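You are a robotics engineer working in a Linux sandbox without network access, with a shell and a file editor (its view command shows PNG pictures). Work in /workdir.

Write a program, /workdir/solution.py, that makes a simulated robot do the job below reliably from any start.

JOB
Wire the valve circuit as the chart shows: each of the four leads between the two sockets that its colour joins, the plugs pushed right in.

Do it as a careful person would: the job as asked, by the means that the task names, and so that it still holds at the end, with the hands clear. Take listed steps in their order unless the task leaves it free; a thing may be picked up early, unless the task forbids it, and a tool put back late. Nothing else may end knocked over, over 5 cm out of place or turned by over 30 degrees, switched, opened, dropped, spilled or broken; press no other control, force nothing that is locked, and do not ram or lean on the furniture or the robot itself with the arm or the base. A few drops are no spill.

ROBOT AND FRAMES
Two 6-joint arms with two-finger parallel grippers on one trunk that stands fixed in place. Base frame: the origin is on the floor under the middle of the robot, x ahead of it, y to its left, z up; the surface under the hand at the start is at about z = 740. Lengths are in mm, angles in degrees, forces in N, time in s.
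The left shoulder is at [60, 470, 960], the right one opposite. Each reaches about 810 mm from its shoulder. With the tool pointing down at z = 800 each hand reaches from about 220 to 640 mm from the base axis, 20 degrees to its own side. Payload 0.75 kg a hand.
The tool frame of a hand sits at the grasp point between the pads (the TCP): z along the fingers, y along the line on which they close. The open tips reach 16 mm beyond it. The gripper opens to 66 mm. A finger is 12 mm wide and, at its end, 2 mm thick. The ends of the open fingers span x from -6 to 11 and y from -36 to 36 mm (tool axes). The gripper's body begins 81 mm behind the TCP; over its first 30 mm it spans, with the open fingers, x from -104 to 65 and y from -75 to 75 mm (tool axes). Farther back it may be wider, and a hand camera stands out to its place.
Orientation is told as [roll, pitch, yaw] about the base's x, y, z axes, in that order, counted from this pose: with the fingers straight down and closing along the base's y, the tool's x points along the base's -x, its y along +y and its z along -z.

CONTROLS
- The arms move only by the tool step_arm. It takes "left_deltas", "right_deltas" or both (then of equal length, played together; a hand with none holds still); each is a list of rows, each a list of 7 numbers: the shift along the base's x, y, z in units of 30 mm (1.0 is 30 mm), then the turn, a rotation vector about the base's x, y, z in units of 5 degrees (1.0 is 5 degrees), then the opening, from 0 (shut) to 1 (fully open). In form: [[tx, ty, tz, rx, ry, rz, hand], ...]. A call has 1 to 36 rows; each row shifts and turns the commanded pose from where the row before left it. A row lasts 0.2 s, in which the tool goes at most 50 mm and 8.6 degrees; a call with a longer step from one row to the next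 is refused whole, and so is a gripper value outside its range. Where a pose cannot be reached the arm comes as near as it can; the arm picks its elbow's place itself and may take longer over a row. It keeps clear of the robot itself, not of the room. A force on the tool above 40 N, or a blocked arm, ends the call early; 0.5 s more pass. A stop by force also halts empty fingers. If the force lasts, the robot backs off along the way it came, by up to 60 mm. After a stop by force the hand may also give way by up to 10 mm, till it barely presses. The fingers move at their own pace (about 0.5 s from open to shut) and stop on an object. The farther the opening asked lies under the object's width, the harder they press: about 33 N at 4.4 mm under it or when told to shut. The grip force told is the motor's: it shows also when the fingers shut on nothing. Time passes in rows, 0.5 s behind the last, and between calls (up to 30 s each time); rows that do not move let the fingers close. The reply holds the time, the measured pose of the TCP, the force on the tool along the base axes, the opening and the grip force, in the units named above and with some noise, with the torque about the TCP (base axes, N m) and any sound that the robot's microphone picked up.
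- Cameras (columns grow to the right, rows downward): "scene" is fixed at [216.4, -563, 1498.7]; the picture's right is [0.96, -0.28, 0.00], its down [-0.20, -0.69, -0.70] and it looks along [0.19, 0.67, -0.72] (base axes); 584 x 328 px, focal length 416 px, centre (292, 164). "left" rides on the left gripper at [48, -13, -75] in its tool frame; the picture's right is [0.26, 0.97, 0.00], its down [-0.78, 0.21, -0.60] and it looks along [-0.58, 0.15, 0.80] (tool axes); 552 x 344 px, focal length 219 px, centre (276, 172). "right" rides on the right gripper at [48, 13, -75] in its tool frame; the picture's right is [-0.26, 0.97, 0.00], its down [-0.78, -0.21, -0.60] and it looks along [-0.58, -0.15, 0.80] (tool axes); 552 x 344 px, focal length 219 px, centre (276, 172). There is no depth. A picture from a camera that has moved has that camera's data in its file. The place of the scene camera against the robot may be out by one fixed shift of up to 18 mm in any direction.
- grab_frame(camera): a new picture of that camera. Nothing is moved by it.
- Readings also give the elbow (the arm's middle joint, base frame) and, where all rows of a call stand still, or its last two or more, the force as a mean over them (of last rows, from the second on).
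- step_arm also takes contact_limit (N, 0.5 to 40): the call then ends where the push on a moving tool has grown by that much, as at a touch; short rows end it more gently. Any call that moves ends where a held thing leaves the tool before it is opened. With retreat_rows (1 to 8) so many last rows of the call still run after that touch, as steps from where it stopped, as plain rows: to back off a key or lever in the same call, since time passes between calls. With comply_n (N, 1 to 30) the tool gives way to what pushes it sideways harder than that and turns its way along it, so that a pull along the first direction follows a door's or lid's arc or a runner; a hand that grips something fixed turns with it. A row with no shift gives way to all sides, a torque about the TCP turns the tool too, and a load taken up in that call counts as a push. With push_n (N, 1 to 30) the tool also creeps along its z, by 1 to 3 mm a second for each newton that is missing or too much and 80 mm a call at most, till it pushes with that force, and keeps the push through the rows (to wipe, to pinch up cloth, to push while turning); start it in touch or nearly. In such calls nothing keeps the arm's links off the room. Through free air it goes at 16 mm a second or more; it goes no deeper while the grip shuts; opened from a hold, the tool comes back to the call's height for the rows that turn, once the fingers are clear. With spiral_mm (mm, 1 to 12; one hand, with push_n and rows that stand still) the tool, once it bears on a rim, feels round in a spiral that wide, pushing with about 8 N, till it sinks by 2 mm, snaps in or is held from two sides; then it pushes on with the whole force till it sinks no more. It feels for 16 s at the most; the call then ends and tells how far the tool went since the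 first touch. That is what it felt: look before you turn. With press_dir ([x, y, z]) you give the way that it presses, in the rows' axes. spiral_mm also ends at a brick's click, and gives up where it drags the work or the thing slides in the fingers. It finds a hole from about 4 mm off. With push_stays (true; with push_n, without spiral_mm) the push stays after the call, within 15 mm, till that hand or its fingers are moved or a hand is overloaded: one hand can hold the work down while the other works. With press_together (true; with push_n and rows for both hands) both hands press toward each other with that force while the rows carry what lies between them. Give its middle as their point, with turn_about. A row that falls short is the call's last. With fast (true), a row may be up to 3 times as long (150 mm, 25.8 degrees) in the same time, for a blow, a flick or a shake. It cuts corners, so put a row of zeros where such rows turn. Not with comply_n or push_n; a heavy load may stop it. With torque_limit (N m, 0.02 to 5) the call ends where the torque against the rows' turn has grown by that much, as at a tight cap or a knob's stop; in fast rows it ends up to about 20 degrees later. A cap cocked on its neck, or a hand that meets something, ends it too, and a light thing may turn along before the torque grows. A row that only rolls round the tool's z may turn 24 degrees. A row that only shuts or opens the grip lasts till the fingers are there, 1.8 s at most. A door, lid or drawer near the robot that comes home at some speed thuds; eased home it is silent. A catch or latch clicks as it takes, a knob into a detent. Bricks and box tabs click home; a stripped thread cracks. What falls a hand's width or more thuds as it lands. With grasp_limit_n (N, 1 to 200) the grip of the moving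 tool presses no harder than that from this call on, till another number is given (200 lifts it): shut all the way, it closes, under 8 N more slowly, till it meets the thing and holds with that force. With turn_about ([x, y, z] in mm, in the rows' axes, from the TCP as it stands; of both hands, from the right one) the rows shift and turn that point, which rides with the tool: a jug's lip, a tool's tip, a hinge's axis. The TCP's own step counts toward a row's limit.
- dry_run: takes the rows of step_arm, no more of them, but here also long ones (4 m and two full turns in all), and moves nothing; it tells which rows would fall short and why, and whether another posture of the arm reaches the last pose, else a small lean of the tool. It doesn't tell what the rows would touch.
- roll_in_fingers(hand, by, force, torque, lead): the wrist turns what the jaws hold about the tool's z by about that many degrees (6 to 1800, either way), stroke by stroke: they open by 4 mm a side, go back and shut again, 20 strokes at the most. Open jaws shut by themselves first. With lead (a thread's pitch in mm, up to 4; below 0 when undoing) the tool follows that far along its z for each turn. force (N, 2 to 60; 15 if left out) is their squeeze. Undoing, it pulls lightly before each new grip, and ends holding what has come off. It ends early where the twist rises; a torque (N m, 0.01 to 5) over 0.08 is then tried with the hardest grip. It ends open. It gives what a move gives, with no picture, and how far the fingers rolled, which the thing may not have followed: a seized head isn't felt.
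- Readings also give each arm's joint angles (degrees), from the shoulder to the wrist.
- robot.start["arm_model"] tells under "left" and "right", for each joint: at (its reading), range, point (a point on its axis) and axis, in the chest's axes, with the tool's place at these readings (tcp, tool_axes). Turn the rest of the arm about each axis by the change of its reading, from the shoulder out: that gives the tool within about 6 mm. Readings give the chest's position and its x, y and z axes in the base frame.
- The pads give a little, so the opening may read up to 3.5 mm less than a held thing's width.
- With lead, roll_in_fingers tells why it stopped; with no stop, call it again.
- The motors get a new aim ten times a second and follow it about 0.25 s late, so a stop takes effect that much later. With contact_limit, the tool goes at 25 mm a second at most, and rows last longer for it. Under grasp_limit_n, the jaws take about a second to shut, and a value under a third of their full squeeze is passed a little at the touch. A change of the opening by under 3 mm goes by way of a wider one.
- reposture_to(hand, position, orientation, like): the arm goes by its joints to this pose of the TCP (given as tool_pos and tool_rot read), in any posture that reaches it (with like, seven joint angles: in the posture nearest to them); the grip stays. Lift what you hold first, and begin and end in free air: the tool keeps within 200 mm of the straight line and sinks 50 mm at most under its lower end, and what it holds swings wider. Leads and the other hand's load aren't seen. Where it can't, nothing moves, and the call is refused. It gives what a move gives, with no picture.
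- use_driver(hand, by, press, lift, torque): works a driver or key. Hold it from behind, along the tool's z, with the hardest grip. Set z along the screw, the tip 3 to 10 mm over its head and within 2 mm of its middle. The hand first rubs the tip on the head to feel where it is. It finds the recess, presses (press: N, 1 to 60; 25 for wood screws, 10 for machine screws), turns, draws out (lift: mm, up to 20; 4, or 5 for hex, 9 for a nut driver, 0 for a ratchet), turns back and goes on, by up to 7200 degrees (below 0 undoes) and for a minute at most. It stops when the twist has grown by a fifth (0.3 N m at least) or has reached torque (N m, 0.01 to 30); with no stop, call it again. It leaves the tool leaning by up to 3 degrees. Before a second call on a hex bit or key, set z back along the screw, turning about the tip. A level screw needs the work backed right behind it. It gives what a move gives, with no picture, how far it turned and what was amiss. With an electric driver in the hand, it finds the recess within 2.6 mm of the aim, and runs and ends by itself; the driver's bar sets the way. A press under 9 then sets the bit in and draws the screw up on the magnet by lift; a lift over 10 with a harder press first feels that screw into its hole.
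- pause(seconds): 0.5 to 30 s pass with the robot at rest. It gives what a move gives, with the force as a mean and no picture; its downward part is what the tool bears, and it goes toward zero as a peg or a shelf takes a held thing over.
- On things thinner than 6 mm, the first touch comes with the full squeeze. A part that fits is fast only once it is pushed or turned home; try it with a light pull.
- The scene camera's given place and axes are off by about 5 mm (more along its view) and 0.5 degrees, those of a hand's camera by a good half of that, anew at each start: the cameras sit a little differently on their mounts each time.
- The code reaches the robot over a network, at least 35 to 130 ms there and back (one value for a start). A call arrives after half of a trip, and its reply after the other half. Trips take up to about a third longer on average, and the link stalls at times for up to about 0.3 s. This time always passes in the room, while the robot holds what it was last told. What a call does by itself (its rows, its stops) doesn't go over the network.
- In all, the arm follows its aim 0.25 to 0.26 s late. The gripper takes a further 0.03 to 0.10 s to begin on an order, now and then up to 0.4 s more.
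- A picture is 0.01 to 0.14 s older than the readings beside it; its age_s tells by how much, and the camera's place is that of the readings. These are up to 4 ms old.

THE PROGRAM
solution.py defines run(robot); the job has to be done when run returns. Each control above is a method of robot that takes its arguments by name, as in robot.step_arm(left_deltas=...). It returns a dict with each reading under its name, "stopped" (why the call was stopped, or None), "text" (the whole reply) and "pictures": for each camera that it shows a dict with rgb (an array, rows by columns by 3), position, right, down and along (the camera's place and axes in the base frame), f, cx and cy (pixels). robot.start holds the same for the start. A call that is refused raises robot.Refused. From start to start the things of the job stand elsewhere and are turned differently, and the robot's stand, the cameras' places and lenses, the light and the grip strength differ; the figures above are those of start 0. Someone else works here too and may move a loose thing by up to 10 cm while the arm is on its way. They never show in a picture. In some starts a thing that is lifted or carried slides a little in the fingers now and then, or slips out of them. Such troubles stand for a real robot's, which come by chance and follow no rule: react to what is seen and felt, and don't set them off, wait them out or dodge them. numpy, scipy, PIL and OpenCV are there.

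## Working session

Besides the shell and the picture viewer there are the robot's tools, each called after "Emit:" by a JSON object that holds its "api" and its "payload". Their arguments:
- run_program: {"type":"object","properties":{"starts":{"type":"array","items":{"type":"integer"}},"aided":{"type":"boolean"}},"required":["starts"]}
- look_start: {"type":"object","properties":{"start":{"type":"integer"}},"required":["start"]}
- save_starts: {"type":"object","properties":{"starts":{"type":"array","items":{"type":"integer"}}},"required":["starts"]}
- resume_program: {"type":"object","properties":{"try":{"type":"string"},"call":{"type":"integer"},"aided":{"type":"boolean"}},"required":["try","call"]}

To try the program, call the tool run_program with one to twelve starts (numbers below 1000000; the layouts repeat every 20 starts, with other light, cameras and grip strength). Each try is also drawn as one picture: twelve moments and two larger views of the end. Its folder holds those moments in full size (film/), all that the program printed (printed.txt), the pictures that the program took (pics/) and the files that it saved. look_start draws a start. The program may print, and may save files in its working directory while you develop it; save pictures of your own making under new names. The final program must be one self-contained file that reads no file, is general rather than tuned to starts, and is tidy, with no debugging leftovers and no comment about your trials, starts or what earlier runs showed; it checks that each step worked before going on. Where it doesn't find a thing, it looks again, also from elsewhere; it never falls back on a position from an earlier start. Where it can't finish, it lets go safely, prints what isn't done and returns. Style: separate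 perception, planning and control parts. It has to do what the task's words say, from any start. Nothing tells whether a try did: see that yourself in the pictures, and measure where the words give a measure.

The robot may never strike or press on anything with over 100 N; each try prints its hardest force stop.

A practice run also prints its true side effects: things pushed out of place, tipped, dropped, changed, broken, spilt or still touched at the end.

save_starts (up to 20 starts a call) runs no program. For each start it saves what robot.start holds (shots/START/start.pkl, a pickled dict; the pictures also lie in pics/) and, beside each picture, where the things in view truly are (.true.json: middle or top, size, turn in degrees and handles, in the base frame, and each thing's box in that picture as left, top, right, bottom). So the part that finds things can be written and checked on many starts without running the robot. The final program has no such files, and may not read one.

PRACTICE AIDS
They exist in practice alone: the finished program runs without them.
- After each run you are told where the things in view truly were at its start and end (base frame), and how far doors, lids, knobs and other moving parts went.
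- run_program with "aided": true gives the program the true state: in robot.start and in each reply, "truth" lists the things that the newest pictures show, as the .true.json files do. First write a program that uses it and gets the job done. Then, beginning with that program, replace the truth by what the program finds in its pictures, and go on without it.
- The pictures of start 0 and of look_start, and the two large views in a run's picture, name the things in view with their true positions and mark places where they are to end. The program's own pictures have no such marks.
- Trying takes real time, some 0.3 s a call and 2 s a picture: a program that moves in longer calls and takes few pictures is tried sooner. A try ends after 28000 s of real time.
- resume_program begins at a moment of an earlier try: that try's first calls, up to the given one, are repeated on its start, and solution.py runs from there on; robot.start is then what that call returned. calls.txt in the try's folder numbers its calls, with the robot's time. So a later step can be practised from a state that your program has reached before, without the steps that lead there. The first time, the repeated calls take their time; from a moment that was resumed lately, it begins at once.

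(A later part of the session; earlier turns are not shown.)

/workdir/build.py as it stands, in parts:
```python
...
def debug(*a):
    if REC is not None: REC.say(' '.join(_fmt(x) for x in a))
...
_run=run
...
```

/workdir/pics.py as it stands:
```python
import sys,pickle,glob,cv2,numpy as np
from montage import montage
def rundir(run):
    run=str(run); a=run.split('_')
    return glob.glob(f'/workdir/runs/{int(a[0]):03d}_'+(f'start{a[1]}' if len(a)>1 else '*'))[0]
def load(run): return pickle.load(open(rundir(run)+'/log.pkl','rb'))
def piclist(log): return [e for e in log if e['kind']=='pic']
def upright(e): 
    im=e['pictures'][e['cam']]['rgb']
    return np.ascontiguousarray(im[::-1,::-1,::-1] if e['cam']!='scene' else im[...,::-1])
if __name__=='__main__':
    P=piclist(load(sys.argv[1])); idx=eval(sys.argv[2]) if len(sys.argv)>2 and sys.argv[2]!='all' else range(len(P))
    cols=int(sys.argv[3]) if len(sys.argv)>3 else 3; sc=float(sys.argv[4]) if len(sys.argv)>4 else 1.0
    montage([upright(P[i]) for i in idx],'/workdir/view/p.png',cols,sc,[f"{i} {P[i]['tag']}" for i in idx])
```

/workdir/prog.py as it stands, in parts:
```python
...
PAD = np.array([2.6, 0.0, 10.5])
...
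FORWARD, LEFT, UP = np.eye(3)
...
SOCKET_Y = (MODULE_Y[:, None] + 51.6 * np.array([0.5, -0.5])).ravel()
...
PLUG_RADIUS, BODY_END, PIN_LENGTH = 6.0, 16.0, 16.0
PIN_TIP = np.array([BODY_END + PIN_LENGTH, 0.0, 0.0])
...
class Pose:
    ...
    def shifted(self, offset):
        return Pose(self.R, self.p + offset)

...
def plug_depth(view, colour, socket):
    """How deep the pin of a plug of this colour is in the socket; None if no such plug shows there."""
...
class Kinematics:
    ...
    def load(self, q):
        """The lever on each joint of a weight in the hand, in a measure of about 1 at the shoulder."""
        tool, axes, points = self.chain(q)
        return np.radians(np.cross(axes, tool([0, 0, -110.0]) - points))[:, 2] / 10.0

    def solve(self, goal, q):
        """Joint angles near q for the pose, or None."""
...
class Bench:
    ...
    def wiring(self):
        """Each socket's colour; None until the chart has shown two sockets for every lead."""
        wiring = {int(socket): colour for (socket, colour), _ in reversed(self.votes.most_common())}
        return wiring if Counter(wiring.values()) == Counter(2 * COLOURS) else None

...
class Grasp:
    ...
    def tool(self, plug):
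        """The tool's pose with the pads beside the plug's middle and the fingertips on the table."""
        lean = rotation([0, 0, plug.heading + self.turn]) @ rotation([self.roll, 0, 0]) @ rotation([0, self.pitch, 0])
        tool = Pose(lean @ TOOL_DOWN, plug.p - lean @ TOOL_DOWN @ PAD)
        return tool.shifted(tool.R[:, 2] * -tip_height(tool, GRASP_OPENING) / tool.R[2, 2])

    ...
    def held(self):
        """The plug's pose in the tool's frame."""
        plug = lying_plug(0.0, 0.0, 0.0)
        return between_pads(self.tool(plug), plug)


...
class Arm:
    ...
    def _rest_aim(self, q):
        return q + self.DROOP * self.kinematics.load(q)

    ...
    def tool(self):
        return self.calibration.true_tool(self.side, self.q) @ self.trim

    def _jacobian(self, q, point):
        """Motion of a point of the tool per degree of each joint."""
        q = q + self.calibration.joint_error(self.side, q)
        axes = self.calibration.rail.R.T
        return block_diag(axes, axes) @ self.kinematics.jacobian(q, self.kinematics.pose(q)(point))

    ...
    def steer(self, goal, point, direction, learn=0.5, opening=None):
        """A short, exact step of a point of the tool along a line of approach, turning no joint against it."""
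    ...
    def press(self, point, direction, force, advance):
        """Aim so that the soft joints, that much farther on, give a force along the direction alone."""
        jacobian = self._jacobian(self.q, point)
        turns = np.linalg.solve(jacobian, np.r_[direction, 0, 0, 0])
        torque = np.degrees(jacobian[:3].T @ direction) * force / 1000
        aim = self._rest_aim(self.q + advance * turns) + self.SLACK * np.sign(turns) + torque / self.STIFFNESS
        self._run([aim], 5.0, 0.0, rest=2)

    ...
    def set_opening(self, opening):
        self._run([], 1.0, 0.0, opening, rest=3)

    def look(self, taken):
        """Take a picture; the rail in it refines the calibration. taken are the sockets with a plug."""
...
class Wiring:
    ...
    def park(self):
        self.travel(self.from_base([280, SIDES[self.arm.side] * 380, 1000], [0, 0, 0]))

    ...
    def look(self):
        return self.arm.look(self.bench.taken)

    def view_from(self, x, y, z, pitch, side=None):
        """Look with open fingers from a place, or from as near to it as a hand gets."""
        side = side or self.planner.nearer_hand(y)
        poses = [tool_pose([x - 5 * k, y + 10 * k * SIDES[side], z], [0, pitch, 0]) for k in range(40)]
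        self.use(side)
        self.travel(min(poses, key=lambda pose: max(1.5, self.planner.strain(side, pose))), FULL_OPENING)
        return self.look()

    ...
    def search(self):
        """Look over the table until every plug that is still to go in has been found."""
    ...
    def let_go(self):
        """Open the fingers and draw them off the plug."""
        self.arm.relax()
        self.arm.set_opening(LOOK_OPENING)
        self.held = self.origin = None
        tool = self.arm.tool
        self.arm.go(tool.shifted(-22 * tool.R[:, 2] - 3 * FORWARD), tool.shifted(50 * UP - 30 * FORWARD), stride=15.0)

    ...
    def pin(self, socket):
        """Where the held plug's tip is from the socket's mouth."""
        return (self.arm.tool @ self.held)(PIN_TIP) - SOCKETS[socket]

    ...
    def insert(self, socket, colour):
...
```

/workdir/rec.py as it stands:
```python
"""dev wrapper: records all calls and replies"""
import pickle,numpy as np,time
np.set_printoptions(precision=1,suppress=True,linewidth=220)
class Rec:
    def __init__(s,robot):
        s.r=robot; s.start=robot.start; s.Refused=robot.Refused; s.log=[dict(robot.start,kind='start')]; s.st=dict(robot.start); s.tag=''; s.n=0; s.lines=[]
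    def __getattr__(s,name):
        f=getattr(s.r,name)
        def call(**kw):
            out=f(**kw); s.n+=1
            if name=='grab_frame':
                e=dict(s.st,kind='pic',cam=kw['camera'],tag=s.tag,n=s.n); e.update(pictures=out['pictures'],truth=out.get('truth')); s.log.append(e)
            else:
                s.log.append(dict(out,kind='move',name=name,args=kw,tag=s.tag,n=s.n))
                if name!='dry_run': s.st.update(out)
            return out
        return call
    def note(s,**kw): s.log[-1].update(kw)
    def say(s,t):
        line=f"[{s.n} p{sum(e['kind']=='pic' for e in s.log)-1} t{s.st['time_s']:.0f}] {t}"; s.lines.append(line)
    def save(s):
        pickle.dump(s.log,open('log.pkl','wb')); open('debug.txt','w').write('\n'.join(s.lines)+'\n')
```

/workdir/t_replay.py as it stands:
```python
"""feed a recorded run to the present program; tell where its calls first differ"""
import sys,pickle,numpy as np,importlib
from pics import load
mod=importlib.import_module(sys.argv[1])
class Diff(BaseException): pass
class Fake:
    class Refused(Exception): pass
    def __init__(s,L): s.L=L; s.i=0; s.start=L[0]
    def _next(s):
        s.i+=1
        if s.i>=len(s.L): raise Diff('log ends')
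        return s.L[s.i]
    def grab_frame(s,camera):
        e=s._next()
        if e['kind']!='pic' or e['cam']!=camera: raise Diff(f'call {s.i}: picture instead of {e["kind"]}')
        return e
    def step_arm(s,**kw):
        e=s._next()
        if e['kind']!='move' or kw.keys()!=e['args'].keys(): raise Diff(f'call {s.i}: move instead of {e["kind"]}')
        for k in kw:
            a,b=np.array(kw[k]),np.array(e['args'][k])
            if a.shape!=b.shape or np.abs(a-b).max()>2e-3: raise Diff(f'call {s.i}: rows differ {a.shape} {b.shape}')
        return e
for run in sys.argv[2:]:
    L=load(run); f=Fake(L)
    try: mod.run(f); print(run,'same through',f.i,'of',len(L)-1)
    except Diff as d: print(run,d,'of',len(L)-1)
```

```bash
cd /workdir && cat > t_stall.py <<'EOF'
import sys,re,glob,pickle,numpy as np
for d in sorted(glob.glob('runs/0[12][0-9]_start*')):
    n=int(d[5:8])
    if n<int(sys.argv[1]): continue
    try: T=open(d+'/debug.txt').read().split('\n'); L=pickle.load(open(d+'/log.pkl','rb'))
    except Exception: continue
    g=max(max(e.get(k+'_grip_force',0) for e in L) for k in ('left','right'))
    out={}; last={}; cur=None; side=''
    for l in T:
        m=re.search(r"STEP.*side='(\w)",l)
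        if m: side=m[1]
        m=re.search(r'press (\d+) \[\s*(\S+)',l)
        if m and m[1]=='14': cur=float(m[2])
        m=re.search(r'depth (\d) (\w+) (\S+)',l)
        if m:
            k=int(m[1]); out.setdefault(k,(side,cur,m[3])); last[k]=m[3]
    print(d[5:].ljust(13),'%4.1f'%g,' '.join('%s%4.1f/%s/%s'%(out[k][0],out[k][1] or 0,out[k][2][:4],last[k][:4]) for k in sorted(out)))
EOF
python3 t_stall.py 17
```

```text
017_start0    33.8 l 0.0/16.7/17.0 l 0.0/16.6/16.4 l 0.0/17.1/17.0 l 0.0/16.5/16.8 l 0.0/16.4/16.5 r 0.0/17.1/16.9 r 0.0/16.9/16.9 r 0.0/16.4/16.2
017_start4    34.0 l 0.0/16.9/16.8 l 0.0/16.8/16.8 l 0.0/16.6/17.2 l 0.0/16.8/17.1 l 0.0/16.0/15.9 r 0.0/16.4/16.6 r 0.0/16.6/16.5 r 0.0/16.9/16.8
018_start15   33.8 l 0.0/16.5/17.0 l 0.0/16.6/16.3 r 0.0/16.3/16.8 l 0.0/16.4/16.4 r 0.0/16.3/16.1 r 0.0/16.7/16.7 r 0.0/16.9/16.8 r 0.0/16.9/16.7
018_start24   26.7 l 0.0/17.1/17.2 l 0.0/16.3/16.3 l 0.0/16.8/16.7 l 0.0/16.0/16.7 l 0.0/15.7/15.8 r 0.0/16.8/16.7 r 0.0/17.1/16.8 r 0.0/16.8/17.0
018_start7    34.0 l 0.0/16.7/16.7 l 0.0/15.7/15.7 l 0.0/15.5/15.5 r 0.0/16.5/16.5 r 0.0/16.8/16.8 r 0.0/16.9/16.9
018_start9    27.0 l 0.0/17.0/17.2 l 0.0/16.3/16.3 r 0.0/16.0/16.1 r 0.0/15.9/16.4 r 0.0/15.6/15.9 r 0.0/16.7/16.7 r 0.0/16.6/16.0 r 0.0/16.7/16.3
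019_start14   33.7 l 0.0/17.1/16.8 l 0.0/16.8/16.6 l 0.0/15.8/16.9 l 0.0/16.6/16.7 r 0.0/14.5/16.0 r 0.0/16.6/16.8 r 0.0/17.0/16.9 r 0.0/17.2/17.1
019_start16   25.6 l 0.0/17.0/15.5 l 0.0/16.8/16.9 l 0.0/16.8/17.0 l 0.0/17.2/17.0 l 0.0/16.5/16.6 r 0.0/16.4/16.7 r 0.0/16.8/16.4 r 0.0/16.7/16.6
019_start17   29.7 r 0.0/15.6/17.0 l 0.0/16.8/16.5 r 0.0/16.9/16.8 r 0.0/16.7/16.9 r 0.0/16.4/16.2 r 0.0/16.8/16.6 r 0.0/16.6/16.6 r 0.0/15.6/15.9
019_start27   33.7 l 0.0/16.8/17.1 l 0.0/16.9/16.6 l 0.0/16.5/16.8 l 0.0/17.0/16.9 l 0.0/15.6/16.1 r 0.0/16.8/16.7 r 0.0/17.0/16.9 r 0.0/17.0/16.8
019_start5    24.9 l 0.0/17.0/17.0 l 0.0/16.9/16.7 l 0.0/16.8/17.1 l 0.0/16.8/16.9 l 0.0/16.4/16.4 r 0.0/16.7/16.8 r 0.0/17.1/16.8 r 0.0/17.0/16.7
019_start8    27.7 l 0.0/16.7/16.7 l 0.0/16.5/16.2 l 0.0/16.6/16.5 l 0.0/15.8/16.1 r 0.0/16.5/16.4 r 0.0/12.7/16.7 r 0.0/17.0/16.8 r 0.0/14.4/16.6
020_start10   34.0 l 0.0/17.2/17.1 l 0.0/16.7/16.7 l 0.0/16.2/16.9 l 0.0/16.3/16.7 l 0.0/16.1/16.4 r 0.0/16.9/16.8 r 0.0/16.8/16.3 r 0.0/16.9/16.8
020_start11   25.6 l 0.0/16.7/16.9 l 0.0/16.4/16.2 l 0.0/16.1/16.5 l 0.0/16.0/16.3 l 0.0/15.8/16.2 r 0.0/16.9/16.8 r 0.0/17.1/16.8 r 0.0/17.1/16.8
020_start12   34.0 l 0.0/16.8/17.1 l 0.0/16.7/16.6 l 0.0/16.9/17.0 l 0.0/16.4/16.8 l 0.0/16.2/16.4 r 0.0/17.1/16.8 r 0.0/17.0/16.8 r 0.0/17.0/16.6
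020_start13   28.8 l 0.0/16.8/16.7 l 0.0/16.8/16.8 l 0.0/16.9/16.9 l 0.0/16.7/16.7 l 0.0/16.5/16.4 l 0.0/17.1/17.3 r 0.0/16.7/17.0 r 0.0/16.9/16.8
020_start18   33.7 l 0.0/16.7/16.9 l 0.0/16.9/16.6 l 0.0/17.0/17.2 l 0.0/16.8/17.0 l 0.0/15.8/16.0 r 0.0/16.7/16.7 r 0.0/16.8/16.7 r 0.0/17.0/16.6
020_start19   28.9 l 0.0/16.8/16.6 l 0.0/16.3/16.2 r 0.0/16.9/17.0 r 0.0/15.3/15.5 r 0.0/16.4/16.3 r 0.0/17.1/17.0 r 0.0/16.9/16.8 r 0.0/16.8/16.7
020_start21   33.9 l 0.0/17.1/17.2 l 0.0/16.5/16.3 l 0.0/15.7/17.0 l 0.0/16.8/16.9 l 0.0/15.7/15.8 r 0.0/16.4/16.3 r 0.0/16.9/16.0 r 0.0/16.8/16.8
020_start22   21.8 l 0.0/16.4/16.1 l 0.0/11.6/16.6 l 0.0/16.9/17.0 l 0.0/16.9/16.9 l 0.0/16.3/16.4 r 0.0/None/16.8 r 0.0/16.7/16.2 r 0.0/16.9/16.8
020_start23   33.7 l 0.0/16.8/16.9 l 0.0/16.6/16.4 l 0.0/15.7/16.8 l 0.0/16.7/16.8 l 0.0/16.7/16.2 r 0.0/16.6/16.9 r 0.0/16.7/16.7 r 0.0/16.9/16.9
020_start36   34.0 l 0.0/17.0/16.8 l 0.0/15.8/15.7 l 0.0/16.7/17.0 l 0.0/16.4/16.6 l 0.0/16.0/16.0 r 0.0/16.5/16.7 r 0.0/16.9/16.7 r 0.0/17.0/16.7
020_start6    33.8 l 0.0/16.7/16.7 l 0.0/16.3/16.1 l 0.0/15.7/16.1 l 0.0/16.8/16.7 l 0.0/15.5/16.0 r 0.0/17.0/17.0 r 0.0/16.8/15.9 r 0.0/16.9/16.9
021_start25   29.0 l16.8/17.0/17.1 l16.8/16.8/16.7 l16.6/17.1/16.9 l15.5/16.7/17.0 l16.8/16.4/16.4 r16.5/16.9/16.9 r16.4/17.2/16.6 r16.8/17.0/17.0
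021_start37   30.7 r16.3/11.4/17.0 l16.1/16.7/16.5 r16.6/16.9/17.0 r16.2/16.8/16.8 r16.5/16.3/16.3 r17.0/17.0/16.7 r16.4/16.8/16.7 r13.1/16.6/16.7
021_start39   33.8 l17.0/17.1/17.1 l16.7/16.5/16.5 r16.4/16.7/16.7 r16.4/16.7/16.8 r15.7/16.5/16.3 r16.2/16.8/16.9 r15.9/16.9/16.8 r12.1/17.1/17.0
021_start42   34.1 l15.8/17.0/17.1 l16.0/16.7/16.5 l15.4/15.5/16.7 l15.9/16.6/16.4 l15.6/16.1/16.1 r16.2/17.1/16.9 r16.0/17.0/16.6 r15.9/16.9/16.6
022_start104  33.7 l16.8/17.2/17.1 l15.0/16.8/16.5 l14.3/16.4/16.7 l15.8/16.8/16.9 l16.0/16.3/16.3 r16.9/17.2/16.9 r16.5/17.2/16.9 r16.8/16.9/16.8
022_start117  22.8 r15.3/16.8/17.0 l17.0/16.8/16.8 r15.3/16.5/16.7 r16.1/16.7/16.9 r15.8/16.3/16.1 r16.5/16.9/16.6 r15.7/16.9/16.8 r16.0/16.8/16.7
022_start148  22.9 l17.5/17.1/16.8 l17.4/16.7/16.4 l15.9/16.7/16.7 l15.7/16.2/16.8 r15.6/16.4/16.2 r13.0/14.8/16.7 r13.8/16.3/15.9 r12.9/16.3/16.4
022_start163  33.9 l15.5/17.0/16.6 l16.3/16.1/16.2 l15.1/16.1/16.8 l15.1/16.6/16.5 l15.7/16.4/16.4 r15.3/16.5/16.6 r15.7/16.6/16.5 r15.3/16.6/16.5
```

```bash
cd /workdir && cat > hybrid.py <<'EOF'
"""dev: replay a recorded run into the program up to a call, then go on with the live robot"""
import pickle,numpy as np
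class Hybrid:
    def __init__(s,robot,path,n):
        s.r=robot; s.L=pickle.load(open(path,'rb')); s.n=n; s.i=0; s.start={k:v for k,v in s.L[0].items() if k!='kind'}; s.Refused=robot.Refused
    @property
    def live(s): return s.i>=s.n
    def _call(s,name,kw):
        if s.live: return getattr(s.r,name)(**kw)
        s.i+=1; e=s.L[s.i]
        assert (e['kind']=='pic')==(name=='grab_frame'),(s.i,name)
        return {k:v for k,v in e.items() if k not in('kind','name','args','tag','n','cam','camera','tool','ground','on_rail')}
    def step_arm(s,**kw): return s._call('step_arm',kw)
    def grab_frame(s,**kw): return s._call('grab_frame',kw)
EOF
cp prog.py prog22.py; python3 t_replay.py prog22 22_148
cat > solution.py <<'EOF'
import sys; sys.path.insert(0,'/workdir')
import traceback
from rec import Rec
from hybrid import Hybrid
import prog22 as P
from prog22 import *
class Done(BaseException): pass
def run(robot):
    H=Hybrid(robot,'/workdir/runs/022_start148/log.pkl',181); R=P.REC=Rec(H)
    class W(Wiring):
        def push_home(self,socket,depth):
            if not H.live: return super().push_home(socket,depth)
            arm=self.arm; colour=self.bench.wiring[socket]
            def st(t): print(t,'pin',self.pin(socket),'F',np.array(R.st[arm.side+'_wrist_force']),'open',arm.opening)
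            st('begin')
            goal=arm.tool.shifted(-26*FORWARD)
            arm.steer(goal.shifted(4*FORWARD),PAD,-FORWARD); arm.steer(goal,PAD,-FORWARD)
            st('back'); v=self.look(); print('depth',plug_depth(v,colour,socket))
            arm.set_opening(0.0); st('shut'); v=self.look(); print('depth',plug_depth(v,colour,socket))
            for force,adv in ((8,3),(12,2),(16,2),(20,1),(24,0),(28,0)):
                arm.press(PAD,FORWARD,force,adv); st(force); v=self.look(); print('   depth',plug_depth(v,colour,socket))
            self.let_go(); v=self.look(); print('end depth',plug_depth(v,colour,socket))
            v=self.view_from(-45,SOCKET_Y[socket],55,-15); print('end depth',plug_depth(v,colour,socket))
            self.park()
            raise Done
    try: W(R).run()
    except Done: pass
    except Exception: traceback.print_exc(file=sys.stdout)
    R.save()
EOF
head -5 runs/022_start148/calls.txt | cut -c1-150; sed -n 179,184p runs/022_start148/calls.txt | cut -c1-120
```

```text
All eight plugs are right in.
22_148 same through 428 of 428
1 3.0 s step_arm
2 5.4 s step_arm
3 5.5 s grab_frame
4 8.9 s step_arm
5 9.0 s grab_frame
179 258.5 s step_arm
180 260.1 s step_arm
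181 261.5 s step_arm
182 262.9 s step_arm
183 265.5 s step_arm
184 267.1 s step_arm
```

Emit:
{"api": "resume_program", "payload": {"try": "022_start148", "call": 181}}

```text
start 148: the program ran to its end; ended at 299 s after 24 calls; force stops 0; side effects: none; picture: runs/023_start148/film.png
truly, at the start (base frame, mm): red lead middle [280.0, -54.0, 745.0]; red plug middle [409.0, -40.0, 746.0], turned -95.0 degrees; red plug middle [403.0, -87.0, 747.0], turned -95.0 degrees; black lead middle [282.0, 77.0, 743.0]; black plug middle [394.0, 142.0, 746.0], turned -71.0 degrees; black plug middle [409.0, 96.0, 746.0], turned -71.0 degrees; green lead middle [270.0, -151.0, 743.0]; green plug middle [391.0, -195.0, 746.0], turned -120.0 degrees; green plug middle [367.0, -236.0, 746.0], turned -120.0 degrees; blue lead middle [369.0, -48.0, 743.0]; blue plug middle [480.0, 18.0, 746.0], turned -70.0 degrees; blue plug middle [496.0, -27.0, 746.0], turned -70.0 degrees; end cap middle [330.0, 377.0, 764.0], turned -20.0 degrees; small piston middle [447.0, 379.0, 755.0], turned -90.0 degrees; end cap middle [330.0, 435.0, 764.0], turned -55.0 degrees; cap stand middle [330.0, 435.0, 752.0], turned -90.0 degrees
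truly, at the end (base frame, mm): red lead middle [374.0, 60.0, 753.0]; red plug middle [425.0, -24.0, 747.0], turned -162.0 degrees; red plug middle [510.0, 39.0, 780.0], turned -91.0 degrees; black lead middle [362.0, 236.0, 743.0]; black plug middle [451.0, 284.0, 747.0], turned -89.0 degrees; black plug middle [507.0, 265.0, 746.0], turned -77.0 degrees; green lead middle [352.0, -121.0, 752.0]; green plug middle [510.0, -139.0, 780.0], turned -90.0 degrees; green plug middle [372.0, -250.0, 747.0], turned -142.0 degrees; blue lead middle [372.0, 54.0, 743.0]; blue plug middle [461.0, 213.0, 747.0], turned -47.0 degrees; end cap middle [330.0, 377.0, 764.0], turned -20.0 degrees; end cap middle [330.0, 435.0, 764.0], turned -55.0 degrees; cap stand middle [330.0, 435.0, 752.0], turned -90.0 degrees; end cap middle [330.0, 493.0, 764.0], turned -90.0 degrees; small piston middle [447.0, 379.0, 755.0], turned -90.0 degrees
begin pin [13.5  0.1  2.1] F [ 1.7  0.9 -0.8] open 19.8
back pin [-12.7  -0.6   1.5] F [ 6.5  5.3 -2.3] open 20.0
depth 12.958816764392179
shut pin [-12.9  -0.8   1.5] F [4.3 3.7 0. ] open 5.7
depth None
8 pin [-12.9   1.5   2.5] F [-14.7  -5.3   1.7] open 5.7
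   depth None
12 pin [-12.2   2.6   2.4] F [-20.   -6.2   0.1] open 5.7
   depth None
16 pin [-11.4   2.8   3.5] F [-25.1  -7.8  -1.9] open 5.8
   depth None
20 pin [-10.5   2.5   4.5] F [-27.3  -7.4  -1.3] open 6.0
   depth None
24 pin [-7.8  2.   6.6] F [-26.6  -5.9  -2.7] open 6.6
   depth None
28 pin [-7.5  1.6  8.3] F [-32.7  -8.4  -5.4] open 6.8
   depth None
end depth 14.880239802732525
end depth 14.34683118688066
```

```bash
cd /workdir && awk '/STEP red/{f++} f>=1' runs/021_start37/debug.txt | grep -E "press|regrip|depth|touch|STEP" | cut -c1-150 | sed -n 1,60p | grep -B14 -A12 "11.4"; cat > t_aside.py <<'EOF'
import sys,re,glob,numpy as np
rows=[]
for d in sorted(glob.glob('runs/02[12]_start*')):
    T=open(d+'/debug.txt').read().split('\n'); side=''; cur={}
    for l in T:
        m=re.search(r"STEP.*side='(\w).*pitch=(\S+), roll=(\S+),.*\) (\d) ",l)
        if m: side=m[1]; pitch=m[2]; sock=m[4]
        m=re.search(r'(touch|press \d+) \[\s*(\S+)\s+(\S+)\s+(\S+?)\s*\]',l)
        if m:
            if m[1]=='touch': cur={}
            cur[m[1]]=np.array([float(x) for x in m.groups()[1:]])
            if m[1]=='press 14': rows.append((side,sock,pitch,d[5:],cur['touch'],cur['press 6'],cur['press 10'],cur['press 14']))
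np.set_printoptions(precision=1,suppress=True,sign=' ',floatmode='fixed')
for r in sorted(rows,key=lambda r:(r[0],r[1])): print(*r)
EOF
python3 t_aside.py
```

```text
[169 p41 t233] STEP blue [-96.2 112. ] -5 Grasp(side='right', pitch=-20.0, roll=0.0, turn=0.0) 3 0.50 None
[171 p42 t238] STEP blue [-100.8   95.7] 70 Grasp(side='right', pitch=-12.0, roll=0.0, turn=0.0) 3 0.10 None
[188 p47 t261] touch [1.3 0.5 0.2]
[189 p47 t263] press 6 [4.8 0.3 0.2]
[190 p47 t265] press 10 [11.3  0.7  0.6]
[191 p47 t266] press 14 [16.2  0.7  1.1]
[194 p47 t271] regrip 11.80
[195 p47 t274] press 12 [16.2  0.9  0.3]
[196 p47 t275] press 17 [16.3  1.   0.2]
[197 p47 t277] press 20 [16.2  0.8  0.6]
[201 p48 t282] depth 3 blue 16.87
[201 p48 t282] STEP black [-79.  156.7] 9 Grasp(side='right', pitch=-20.0, roll=10.0, turn=0.0) 4 1.40 None
[218 p53 t303] touch [1.7 0.4 0.2]
[219 p53 t305] press 6 [4.4 0.4 0.4]
[220 p53 t307] press 10 [11.4  0.7  1. ]
[221 p53 t309] press 14 [16.5  0.5  2. ]
[224 p53 t313] regrip 11.70
[225 p53 t315] press 12 [16.1  1.1  0.1]
[226 p53 t317] press 17 [16.2  1.2  0.2]
[227 p53 t318] press 20 [16.5  1.1  0.4]
[231 p54 t324] depth 4 black 16.38
[231 p54 t324] STEP black [-88.3 203. ] 9 Grasp(side='left', pitch=-12.0, roll=0.0, turn=0.0) 1 0.10 None
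[234 p55 t331] STEP black [-88.4 201.3] 50 Grasp(side='left', pitch=-12.0, roll=0.0, turn=0.0) 1 0.10 None
[251 p60 t352] touch [ 1.4 -0.7 -0.4]
[252 p60 t354] press 6 [ 5.4  0.2 -0.2]
[253 p60 t356] press 10 [12.3  0.2  0.3]
[254 p60 t358] press 14 [16.1 -0.2  1.1]
l 0 -12.0 021_start25 [ 1.7 -0.2 -0.8] [ 4.8 -0.5 -0.6] [11.2 -0.6 -0.1] [16.8 -0.9  1.2]
l 0 -12.0 021_start39 [ 1.4 -0.8  0.4] [ 3.9 -0.1 -0.3] [12.5 -0.2 -0.3] [17.0 -0.3  0.2]
l 0 -20.0 021_start42 [ 1.4  0.5  0.1] [ 3.7  0.2  0.3] [11.0 -0.0  0.6] [15.8 -0.3  1.4]
l 0 -20.0 022_start104 [ 1.7 -0.1 -0.2] [ 5.4 -0.1  0.6] [12.0 -0.4  0.4] [16.8 -0.1  1.0]
l 0 -20.0 022_start148 [ 2.5  0.2  0.2] [ 6.0  0.2  0.7] [12.9 -0.2  1.5] [17.5 -0.3  2.0]
l 0 -20.0 022_start163 [ 2.1  0.3  0.6] [ 4.5 -0.1  0.8] [ 11.2   0.4   1.2] [ 15.5   0.2   1.5]
l 1 -12.0 021_start25 [ 1.1 -0.9 -0.8] [ 5.5 -0.3 -0.4] [12.2 -0.3 -0.0] [16.8 -0.2  0.5]
l 1 -12.0 021_start37 [ 1.4 -0.7 -0.4] [ 5.4  0.2 -0.2] [ 12.3   0.2   0.3] [16.1 -0.2  1.1]
l 1 -20.0 021_start39 [ 1.1  0.0 -0.4] [ 3.5 -0.8 -0.2] [12.1 -0.9 -0.2] [16.7 -1.0 -0.2]
l 1 -12.0 021_start42 [ 0.3 -0.2 -1.3] [ 4.5 -0.3  0.0] [11.3 -0.6 -0.0] [16.0 -0.7  0.5]
l 1 -20.0 022_start104 [ 0.9  0.2  0.3] [ 3.7 -0.0  0.3] [ 10.2   0.1   0.5] [15.0 -0.1  1.0]
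l 1 -12.0 022_start117 [ 1.2 -0.3 -0.4] [ 5.6  0.3  0.4] [ 12.1   0.2   0.3] [ 17.0   0.4   1.0]
l 1 -12.0 022_start148 [ 2.5  0.1  0.1] [ 7.4  0.1  0.6] [13.3 -0.3  1.3] [17.4 -0.3  1.5]
l 1 -12.0 022_start163 [ 1.7 -0.3  0.2] [ 5.2 -0.3  0.3] [11.9 -0.7  0.2] [16.3 -0.4  0.4]
l 2 -28.0 021_start25 [ 0.7 -0.7 -0.4] [ 4.7  0.6  0.1] [ 12.0   0.4   0.0] [16.6  0.3 -0.1]
l 2 -28.0 021_start42 [-0.3 -0.5 -0.5] [ 3.8 -0.3  0.3] [10.9 -0.4  0.2] [15.4 -0.4  0.1]
l 2 -20.0 022_start104 [-0.4 -1.2 -0.7] [ 3.8 -0.3 -0.2] [10.7 -0.4  0.0] [14.3 -0.7  0.1]
l 2 -20.0 022_start148 [ 0.4 -0.5  0.2] [ 3.5 -0.7  0.9] [11.0 -1.0  1.3] [15.9 -0.9  1.7]
l 2 -28.0 022_start163 [-1.2 -1.8 -0.5] [ 3.2  0.2  0.6] [ 9.8  0.1  0.5] [15.1 -0.0  0.5]
l 3 -20.0 021_start25 [ 0.4 -1.3 -0.4] [ 3.5 -0.6  0.1] [10.2 -0.8  0.1] [15.5 -0.9  0.3]
l 3 -12.0 021_start42 [ 1.2 -0.5  0.1] [ 5.1 -0.4  0.1] [11.0 -0.3  0.2] [15.9 -0.6  0.3]
l 3 -20.0 022_start104 [ 0.6 -0.3  0.2] [ 3.2 -0.7  0.4] [10.2 -0.6  0.8] [15.8 -0.5  1.0]
l 3 -20.0 022_start148 [-0.7 -0.9 -0.9] [ 3.9 -0.5  1.0] [11.5 -0.5  1.1] [15.7 -0.4  1.2]
l 3 -20.0 022_start163 [ 1.8 -0.0  0.6] [ 6.4  0.0  0.7] [11.1 -0.3  0.4] [15.1 -0.4  0.6]
l 4 -20.0 021_start25 [ 0.9 -0.5 -0.9] [ 4.7 -0.4  0.1] [11.3 -0.6  0.2] [16.8 -0.6  0.3]
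l 4 -20.0 021_start42 [ 0.4 -1.2 -0.2] [ 3.6 -1.0  0.3] [10.2 -0.7  0.4] [15.6 -0.8  0.8]
l 4 -20.0 022_start104 [ 0.6 -0.8  0.0] [ 3.7 -0.3  0.4] [10.6 -0.3  0.6] [16.0 -0.4  0.8]
l 4 -20.0 022_start163 [ 1.9  0.5  0.2] [ 4.9  0.2 -0.0] [ 10.5   0.1   0.1] [15.7 -0.1  0.2]
r 0 -28.0 021_start37 [ 0.9  0.6  0.2] [ 3.6  0.8 -0.7] [11.3  1.1 -0.5] [16.3  0.6 -0.2]
r 0 -28.0 022_start117 [-0.2  1.2 -0.2] [ 3.6  0.7  1.1] [ 11.4   0.9   1.3] [ 15.3   0.6   1.4]
r 2 -12.0 021_start37 [ 1.1  0.3  0.0] [ 5.1  0.1  0.2] [ 12.2   0.1   1.0] [ 16.6   0.1   1.6]
r 2 -20.0 021_start39 [ 2.3  0.9 -0.4] [ 5.0  1.1 -0.3] [12.2  1.5 -0.6] [16.4  1.6 -0.5]
r 2 -20.0 022_start117 [-0.2  1.4  0.5] [ 5.2  0.5  1.3] [ 11.3   0.6   1.2] [ 15.3   0.7   1.4]
r 3 -12.0 021_start37 [ 1.3  0.5  0.2] [ 4.8  0.3  0.2] [ 11.3   0.7   0.6] [ 16.2   0.7   1.1]
r 3 -12.0 021_start39 [ 0.8  0.5 -0.5] [ 3.4  0.8 -0.2] [10.8  0.8 -0.1] [16.4  1.4 -0.3]
r 3 -12.0 022_start117 [ 0.1  0.7 -0.9] [ 5.2  0.6  0.2] [ 11.8   0.7   0.7] [ 16.1   0.7   1.1]
r 4 -20.0 021_start37 [ 1.7  0.4  0.2] [ 4.4  0.4  0.4] [ 11.4   0.7   1.0] [ 16.5   0.5   2.0]
r 4 -20.0 021_start39 [ 1.2  0.9 -0.3] [ 2.8  1.4 -0.4] [ 8.1  1.6  0.4] [ 15.7   2.0   0.2]
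r 4 -20.0 022_start117 [ 0.3  0.4  0.0] [ 4.3  0.2  0.8] [ 11.2   0.5   1.0] [ 15.8   0.3   1.6]
r 4 -12.0 022_start148 [ 0.7  0.4 -1.1] [ 5.0  0.2  0.3] [ 11.8   0.3   1.1] [ 15.6   0.4   2.0]
r 5 -12.0 021_start25 [ 1.4 -0.0 -0.4] [ 4.6 -0.2 -0.7] [12.4 -0.2 -0.4] [16.5 -0.4 -0.2]
r 5 -12.0 021_start37 [ 1.9  0.4 -0.2] [ 5.2  0.7  0.2] [ 12.4   0.4   0.9] [ 17.0   0.3   1.7]
r 5 -12.0 021_start39 [ 1.3  0.7 -0.1] [ 5.1  0.6 -0.4] [14.0  1.0 -0.8] [16.2  1.4 -0.7]
r 5 -20.0 021_start42 [ 1.9 -0.2 -0.1] [ 4.8 -0.2 -0.0] [11.7 -0.0 -0.2] [ 16.2   0.3   0.0]
r 5 -12.0 022_start104 [ 1.4 -0.3 -0.2] [ 4.5 -0.5 -0.8] [12.6 -0.5 -0.3] [16.9 -0.8 -0.2]
r 5 -12.0 022_start117 [ 0.9  0.6 -0.1] [ 4.6  0.3  0.2] [ 11.7   0.3   1.3] [ 16.5   0.6   2.2]
r 5 -12.0 022_start148 [ 1.2 -0.0  0.6] [ 4.9  0.4  0.7] [ 11.9   0.7   2.0] [ 13.0   0.7   1.8]
r 5 -12.0 022_start163 [ 1.4  0.8  0.1] [ 5.2  0.6  0.8] [ 10.9   0.6   1.0] [ 15.3   0.5   1.3]
r 6 -12.0 021_start25 [ 1.5  0.2 -0.5] [ 4.8 -0.1 -0.5] [11.8  0.0 -0.6] [16.4 -0.0 -0.3]
r 6 -12.0 021_start37 [ 1.9  0.3 -0.2] [ 7.9  0.1  1.0] [ 16.1   0.2   0.8] [ 16.4   0.3   1.2]
r 6 -12.0 021_start39 [ 1.9  0.2 -0.4] [ 5.8  0.5 -0.6] [11.6  0.7 -0.9] [15.9  0.9 -0.3]
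r 6 -12.0 021_start42 [ 1.2 -0.2 -0.1] [ 4.5  0.2 -0.2] [11.5  0.3 -0.3] [ 16.0   0.5   0.4]
r 6 -12.0 022_start104 [ 1.3  0.3 -0.1] [ 3.9 -0.5 -0.9] [11.9 -0.5 -0.6] [16.5 -0.6  0.5]
r 6 -12.0 022_start117 [ 1.7  0.4  0.0] [ 4.9  0.0  0.6] [12.1 -0.1  1.5] [15.7 -0.1  2.6]
r 6 -12.0 022_start148 [ 1.8  0.4 -0.2] [ 5.8 -0.2  0.3] [ 12.8   0.2   1.1] [ 13.8   0.4   1.1]
r 6 -12.0 022_start163 [ 2.4  0.5  0.5] [ 6.4  0.4  0.7] [ 13.3   0.2   1.0] [ 15.7   0.2   1.2]
r 7 -12.0 021_start25 [ 1.8  0.4 -0.8] [ 4.8  0.4 -1.1] [11.9  0.3 -0.7] [ 16.8   0.2   0.0]
r 7 -12.0 021_start37 [ 1.1  0.8  0.1] [ 4.5  0.2  0.8] [11.6 -0.1  2.1] [ 13.1   0.2   2.1]
r 7 -20.0 021_start39 [ 0.7  1.2 -0.6] [ 1.6  1.4 -0.6] [ 4.4  1.6 -0.4] [ 12.1   1.8   0.2]
r 7 -12.0 021_start42 [ 1.2  0.0 -0.2] [ 4.1  0.2 -0.7] [11.2  0.2 -0.6] [15.9  0.4 -0.0]
r 7 -20.0 022_start104 [ 1.2  0.7  0.2] [ 4.5  0.7 -0.5] [12.1  0.6 -0.6] [16.8  0.9 -0.5]
r 7 -12.0 022_start117 [ 1.5 -0.0  0.2] [ 4.7  0.3  0.4] [ 11.6   0.5   1.9] [ 16.0   0.4   2.8]
r 7 -12.0 022_start148 [ 1.9  0.4  0.3] [ 5.4  0.3  1.4] [ 11.9   0.5   2.4] [ 12.9   0.9   2.3]
r 7 -12.0 022_start163 [-0.1  0.2 -0.2] [ 3.9  0.6  0.7] [ 10.4   0.5   0.9] [ 15.3   0.5   2.0]
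```

```bash
cd /workdir && cat > t_side.py <<'EOF'
import sys,re,glob,pickle,numpy as np
np.set_printoptions(precision=2,suppress=True,sign=' ',floatmode='fixed',linewidth=200)
rows={}
for d in sorted(glob.glob('runs/02[12]_start*')):
    T=open(d+'/debug.txt').read().split('\n'); L=pickle.load(open(d+'/log.pkl','rb')); cur={}
    for l in T:
        m=re.search(r"STEP.*side='(\w+)'.*pitch=(\S+), roll=(\S+),.*\) (\d) ",l)
        if m: side=m[1]; pitch=m[2]; sock=int(m[4])
        m=re.search(r'\[(\d+) p.*\] (steer -8|steer -4|touch|press \d+) \[\s*(\S+)\s+(\S+)\s+(\S+?)\s*\]',l)
        if m:
            e=L[int(m[1])]
            if side+'_wrist_force' not in e: continue
            cur[m[2]]=np.r_[e[side+'_wrist_force'],e[side+'_torque'],e[side+'_tool_rot'],[float(x) for x in m.groups()[2:]]]
            if m[2]=='press 14':
                base=(cur['steer -8']+cur['steer -4'])/2
                rows.setdefault((side,d[5:]),[]).append(np.array([np.r_[(cur[k]-base)[:6],(cur[k]-cur['touch'])[6:]] for k in ('press 6','press 10','press 14')]))
for k in sorted(rows): print(k,len(rows[k]),np.mean(rows[k],axis=0)[1],np.mean(rows[k],axis=0)[2,:3])
for s in ('left','right'):
    A=np.concatenate([v for k,v in rows.items() if k[0]==s]); print(s); print(A.mean(0)); print(A.std(0))
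EOF
python3 t_side.py
```

```text
('left', '021_start25') 5 [-9.64 -0.26 -2.42  0.03  0.26  0.01  0.16 -0.18 -0.30 10.42  0.34  0.70] [-13.28   0.28  -4.16]
('left', '021_start37') 1 [-11.95   2.40  -1.25  -0.01   0.20   0.01   0.00  -0.30  -0.20  10.90   0.90   0.70] [-12.05   0.80  -3.85]
('left', '021_start39') 2 [-11.95   2.75  -1.93  -0.05   0.10  -0.07   0.30  -0.35  -0.45  11.05  -0.15  -0.25] [-13.40   0.85  -3.43]
('left', '021_start42') 5 [-10.88   1.66  -2.00   0.01   0.22  -0.01   0.26  -0.24  -0.58  10.28  -0.02   0.64] [-13.10   0.38  -2.90]
('left', '022_start104') 5 [-9.84  0.77 -2.32 -0.03  0.19  0.02  0.02 -0.20 -0.52 10.06  0.12  0.54] [-11.94  -0.55  -4.36]
('left', '022_start117') 1 [-10.15   0.35  -0.10   0.06   0.27   0.03   0.20  -0.20  -0.30  10.90   0.50   0.70] [-15.15  -0.25  -2.20]
('left', '022_start148') 4 [-12.57   3.15  -0.36  -0.01   0.14   0.03   0.35  -0.23  -0.53  11.00  -0.23   1.40] [-14.82   1.65  -2.49]
('left', '022_start163') 5 [-12.51   2.39  -0.92   0.01   0.12   0.01   0.62  -0.04  -0.62   9.64   0.18   0.26] [-15.75   2.07  -2.46]
('right', '021_start25') 3 [-10.57  -0.15  -2.88   0.02   0.22  -0.01  -0.33   0.03   0.33  10.47  -0.17   0.00] [-14.60  -1.02  -4.68]
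('right', '021_start37') 7 [-11.27  -1.37  -1.54  -0.02   0.11  -0.03  -0.27  -0.16   0.16  10.91  -0.03   0.80] [-14.97  -1.31  -2.53]
('right', '021_start39') 6 [-10.80  -2.09  -3.03   0.09   0.13   0.01  -0.12   0.12   0.40   8.82   0.47  -0.02] [-16.73  -2.53  -3.53]
('right', '021_start42') 3 [-11.82  -2.77  -1.78  -0.09   0.11   0.02  -0.27   0.17   0.20  10.03   0.30  -0.23] [-15.85  -2.03  -3.58]
('right', '022_start104') 3 [-10.28  -0.62  -2.80   0.07   0.16   0.05  -0.13  -0.07   0.20  10.90  -0.37  -0.47] [-11.98   0.12  -4.43]
('right', '022_start117') 7 [-12.06  -2.36  -0.31  -0.05   0.18  -0.02  -0.31  -0.03   0.23  11.00  -0.19   1.34] [-14.91  -1.96  -2.91]
('right', '022_start148') 4 [-12.13  -1.75  -2.06   0.05   0.08  -0.05  -0.28  -0.03   0.22  10.70   0.12   1.75] [-16.88  -2.00  -3.01]
('right', '022_start163') 3 [-11.35  -1.72  -1.87  -0.13   0.35  -0.03  -0.43  -0.13  -0.03  10.30  -0.07   0.83] [-15.75  -2.52  -2.83]
left
[[ -2.84  -2.10  -2.34   0.04   0.19  -0.05   0.03  -0.20  -0.18   3.56   0.22   0.45]
 [-11.09   1.56  -1.61   0.00   0.18   0.01   0.27  -0.19  -0.49  10.35   0.12   0.61]
 [-13.70   0.71  -3.29  -0.02   0.27  -0.01   0.43  -0.23  -0.71  15.10   0.05   0.95]]
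[[ 2.11  2.64  0.73  0.09  0.07  0.05  0.17  0.12  0.18  0.76  0.58  0.49]
 [ 1.72  1.81  1.13  0.06  0.10  0.05  0.29  0.15  0.28  0.82  0.61  0.53]
 [ 1.95  1.76  1.30  0.07  0.12  0.05  0.41  0.26  0.34  0.78  0.61  0.62]]
right
[[ -3.15   1.22  -2.81  -0.03   0.19   0.03  -0.03  -0.11   0.08   3.46  -0.08   0.23]
 [-11.35  -1.71  -1.87  -0.00   0.16  -0.01  -0.26  -0.02   0.23  10.39   0.03   0.62]
 [-15.32  -1.73  -3.28   0.03   0.19   0.01  -0.45  -0.00   0.43  14.46   0.09   1.04]]
[[ 1.55  1.64  1.02  0.09  0.10  0.06  0.12  0.19  0.16  0.92  0.34  0.59]
 [ 2.12  1.80  1.56  0.09  0.12  0.06  0.21  0.26  0.24  1.56  0.40  0.85]
 [ 2.49  1.39  1.54  0.12  0.13  0.06  0.29  0.41  0.37  1.28  0.49  0.96]]
```

```bash
cd /workdir && cat > exp_push.py <<'EOF'
import sys; sys.path.insert(0,'/workdir')
import traceback
from rec import Rec
from hybrid import Hybrid
import prog22 as P
from prog22 import *
class Done(BaseException): pass
def press(self, point, direction, force, advance):
    jacobian = self._jacobian(self.q, point)
    turns = np.linalg.solve(jacobian, np.r_[direction, 0, 0, 0])
    torque = np.degrees(jacobian[:3].T @ force) / 1000
    aim = self._rest_aim(self.q + advance * turns) + self.SLACK * np.sign(turns) + torque / self.STIFFNESS
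    self._run([aim], 5.0, 0.0, rest=2)
def run(robot):
    H=Hybrid(robot,'/workdir/runs/022_start148/log.pkl',CALL); R=P.REC=Rec(H)
    class W(Wiring):
        def push(self,socket,force):
            if not H.live: return super().push(socket,force)
            arm=self.arm; depth=self.pin(socket)[0]
            press(arm,self.held(PIN_TIP),FORWARD,force*FORWARD-DOWN(force)*UP,2.0 if depth < 3 else np.clip(PIN_LENGTH - depth, 0.0, 8.0))
            print(force,'pin',self.pin(socket),'F',np.array(R.st[arm.side+'_wrist_force']),np.array(R.st[arm.side+'_torque'])*10,np.array(R.st[arm.side+'_tool_rot']))
            depth, *aside = self.pin(socket)
            return depth if np.linalg.norm(aside) < 5.0 else 0.0
        def secure(self,socket,view):
            if not H.live: return super().secure(socket,view)
            print('end depth',plug_depth(view,self.bench.wiring[socket],socket))
            raise Done
    try: W(R).run()
    except Done: pass
    except Exception: traceback.print_exc(file=sys.stdout)
    R.save()
EOF
(cat exp_push.py; echo "CALL=176; DOWN=lambda f: 0.0") > solution.py
```

```text
(no output)
```

Emit:
{"api": "resume_program", "payload": {"try": "022_start148", "call": 176}}

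```text
start 148: the program ran to its end; ended at 330 s after 48 calls; force stops 0; side effects: none; picture: runs/024_start148/film.png
truly, at the start (base frame, mm): red lead middle [280.0, -54.0, 745.0]; red plug middle [409.0, -40.0, 746.0], turned -95.0 degrees; red plug middle [403.0, -87.0, 747.0], turned -95.0 degrees; black lead middle [282.0, 77.0, 743.0]; black plug middle [394.0, 142.0, 746.0], turned -71.0 degrees; black plug middle [409.0, 96.0, 746.0], turned -71.0 degrees; green lead middle [270.0, -151.0, 743.0]; green plug middle [391.0, -195.0, 746.0], turned -120.0 degrees; green plug middle [367.0, -236.0, 746.0], turned -120.0 degrees; blue lead middle [369.0, -48.0, 743.0]; blue plug middle [480.0, 18.0, 746.0], turned -70.0 degrees; blue plug middle [496.0, -27.0, 746.0], turned -70.0 degrees; end cap middle [330.0, 377.0, 764.0], turned -20.0 degrees; small piston middle [447.0, 379.0, 755.0], turned -90.0 degrees; end cap middle [330.0, 435.0, 764.0], turned -55.0 degrees; cap stand middle [330.0, 435.0, 752.0], turned -90.0 degrees
truly, at the end (base frame, mm): red lead middle [374.0, 60.0, 753.0]; red plug middle [425.0, -24.0, 747.0], turned -162.0 degrees; red plug middle [510.0, 39.0, 780.0], turned -91.0 degrees; black lead middle [362.0, 236.0, 743.0]; black plug middle [451.0, 284.0, 747.0], turned -89.0 degrees; black plug middle [507.0, 265.0, 746.0], turned -77.0 degrees; green lead middle [387.0, -170.0, 760.0]; green plug middle [512.0, -139.0, 780.0], turned -90.0 degrees; green plug middle [512.0, -212.0, 780.0], turned -90.0 degrees; blue lead middle [372.0, 54.0, 743.0]; blue plug middle [461.0, 213.0, 747.0], turned -47.0 degrees; blue plug middle [496.0, -29.0, 746.0], turned -76.0 degrees; end cap middle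 [330.0, 377.0, 764.0], turned -20.0 degrees; end cap middle [330.0, 435.0, 764.0], turned -55.0 degrees; cap stand middle [330.0, 435.0, 752.0], turned -90.0 degrees; end cap middle [330.0, 493.0, 764.0], turned -90.0 degrees
6 pin [4.4 0.3 0.9] F [-8.8 -3.3 -1.6] [-0.2  1.7 -0.4] [  1.9 -11.9  -3.6]
10 pin [11.9  0.7  2.1] F [-16.6  -7.7  -0.8] [ 0.9  0.1 -0.5] [  1.5 -11.9  -3.7]
14 pin [12.8  0.9  2. ] F [-23.6  -7.7  -2.1] [ 2.   1.7 -0.3] [  0.9 -11.3  -3.5]
12 pin [15.4 -0.1  0.6] F [-17.5  -5.3  -1. ] [0.3 3.7 0. ] [  0.4 -11.   -3.4]
17 pin [17.  -0.1  1.7] F [-24.   -6.7  -3.4] [ 2.8  2.  -0.4] [  0.2 -11.   -3.4]
20 pin [17.5  0.1  2. ] F [-23.4  -5.2  -3.6] [ 1.3  3.7 -1. ] [  0.2 -11.1  -3.3]
Setback: the right arm was stopped: stopped in row 4 (right hand): the held thing left the tool; the commanded pose is now the measured one.
6 pin [ 6.  -0.1  0.4] F [-6.8 -0.4 -1.5] [-0.9  2.  -0.3] [  1.9 -12.8  -3.2]
10 pin [12.8  0.1  1.5] F [-18.6  -5.    1.2] [ 0.5  1.8 -0.4] [  1.7 -12.5  -3. ]
14 pin [16.2  0.4  1.5] F [-19.   -3.5  -3.9] [ 0.6  2.5 -1. ] [  1.4 -12.3  -3. ]
12 pin [16.7 -0.3  0.4] F [-13.5  -1.6   0.2] [ 0.   3.8 -0.6] [  1.2 -12.2  -2.9]
17 pin [17.2 -0.2  0.4] F [-24.   -5.7  -1.2] [ 2.4  1.  -1.1] [  1.  -12.   -2.6]
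20 pin [17.9  0.   1.3] F [-26.2  -5.   -2.7] [ 1.4  0.3 -0.8] [  0.9 -11.9  -2.4]
23 pin [23.  -0.1  4.5] F [-24.8  -2.2  -5.1] [ 0.6 -1.6 -3.3] [  0.9 -12.4  -2.5]
end depth 16.778085884692857
```

```bash
cd /workdir && (cat exp_push.py; echo "CALL=176; DOWN=lambda f: 0.2*f") > solution.py
```

```text
(no output)
```

Emit:
{"api": "resume_program", "payload": {"try": "022_start148", "call": 176}}

```text
start 148: the program ran to its end; ended at 286 s after 14 calls; force stops 0; side effects: none; picture: runs/025_start148/film.png
truly, at the start (base frame, mm): red lead middle [280.0, -54.0, 745.0]; red plug middle [409.0, -40.0, 746.0], turned -95.0 degrees; red plug middle [403.0, -87.0, 747.0], turned -95.0 degrees; black lead middle [282.0, 77.0, 743.0]; black plug middle [394.0, 142.0, 746.0], turned -71.0 degrees; black plug middle [409.0, 96.0, 746.0], turned -71.0 degrees; green lead middle [270.0, -151.0, 743.0]; green plug middle [391.0, -195.0, 746.0], turned -120.0 degrees; green plug middle [367.0, -236.0, 746.0], turned -120.0 degrees; blue lead middle [369.0, -48.0, 743.0]; blue plug middle [480.0, 18.0, 746.0], turned -70.0 degrees; blue plug middle [496.0, -27.0, 746.0], turned -70.0 degrees; end cap middle [330.0, 377.0, 764.0], turned -20.0 degrees; small piston middle [447.0, 379.0, 755.0], turned -90.0 degrees; end cap middle [330.0, 435.0, 764.0], turned -55.0 degrees; cap stand middle [330.0, 435.0, 752.0], turned -90.0 degrees
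truly, at the end (base frame, mm): red lead middle [374.0, 60.0, 753.0]; black lead middle [362.0, 236.0, 743.0]; black plug middle [507.0, 265.0, 746.0], turned -77.0 degrees; green lead middle [352.0, -122.0, 752.0]; green plug middle [512.0, -138.0, 780.0], turned -91.0 degrees; blue lead middle [372.0, 54.0, 743.0]; blue plug middle [461.0, 213.0, 747.0], turned -47.0 degrees; blue plug middle [496.0, -29.0, 746.0], turned -76.0 degrees; end cap middle [330.0, 377.0, 764.0], turned -20.0 degrees; end cap middle [330.0, 435.0, 764.0], turned -55.0 degrees; cap stand middle [330.0, 435.0, 752.0], turned -90.0 degrees; end cap middle [330.0, 493.0, 764.0], turned -90.0 degrees; small piston middle [447.0, 379.0, 755.0], turned -90.0 degrees; large piston middle [447.0, 425.0, 755.0], turned -90.0 degrees; wiring chart middle [761.0, 13.0, 893.0], turned -96.0 degrees; large piston middle [447.0, 471.0, 755.0], turned -90.0 degrees
6 pin [ 4.5  0.2 -0.1] F [-7.6 -2.6 -0.9] [0.2 1.9 0.8] [  1.6 -12.   -3.3]
10 pin [12.3  0.5 -0.2] F [-14.2  -6.2   1. ] [ 0.9  0.  -0.1] [  1.4 -12.   -3.4]
14 pin [15.9  0.8 -0.1] F [-17.3  -4.3   0. ] [ 1.1  2.6 -0.3] [  1.  -11.9  -3.3]
12 pin [17.2 -0.1  0.7] F [-13.6  -2.4   1.2] [0.2 2.3 0.2] [  0.8 -12.1  -3.6]
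17 pin [18.  -0.1  0.6] F [-20.8  -3.3   1.1] [2.2 1.9 0.3] [  0.7 -12.1  -3.5]
20 pin [18.4 -0.1  0.5] F [-21.4  -3.2   2.3] [ 0.1  4.  -0.9] [  0.4 -12.   -3.5]
23 pin [21.3  0.   0.5] F [-25.   -5.6   1.4] [ 2.5  1.1 -0.1] [ -0.1 -12.2  -3.3]
end depth 16.845932678751197
```

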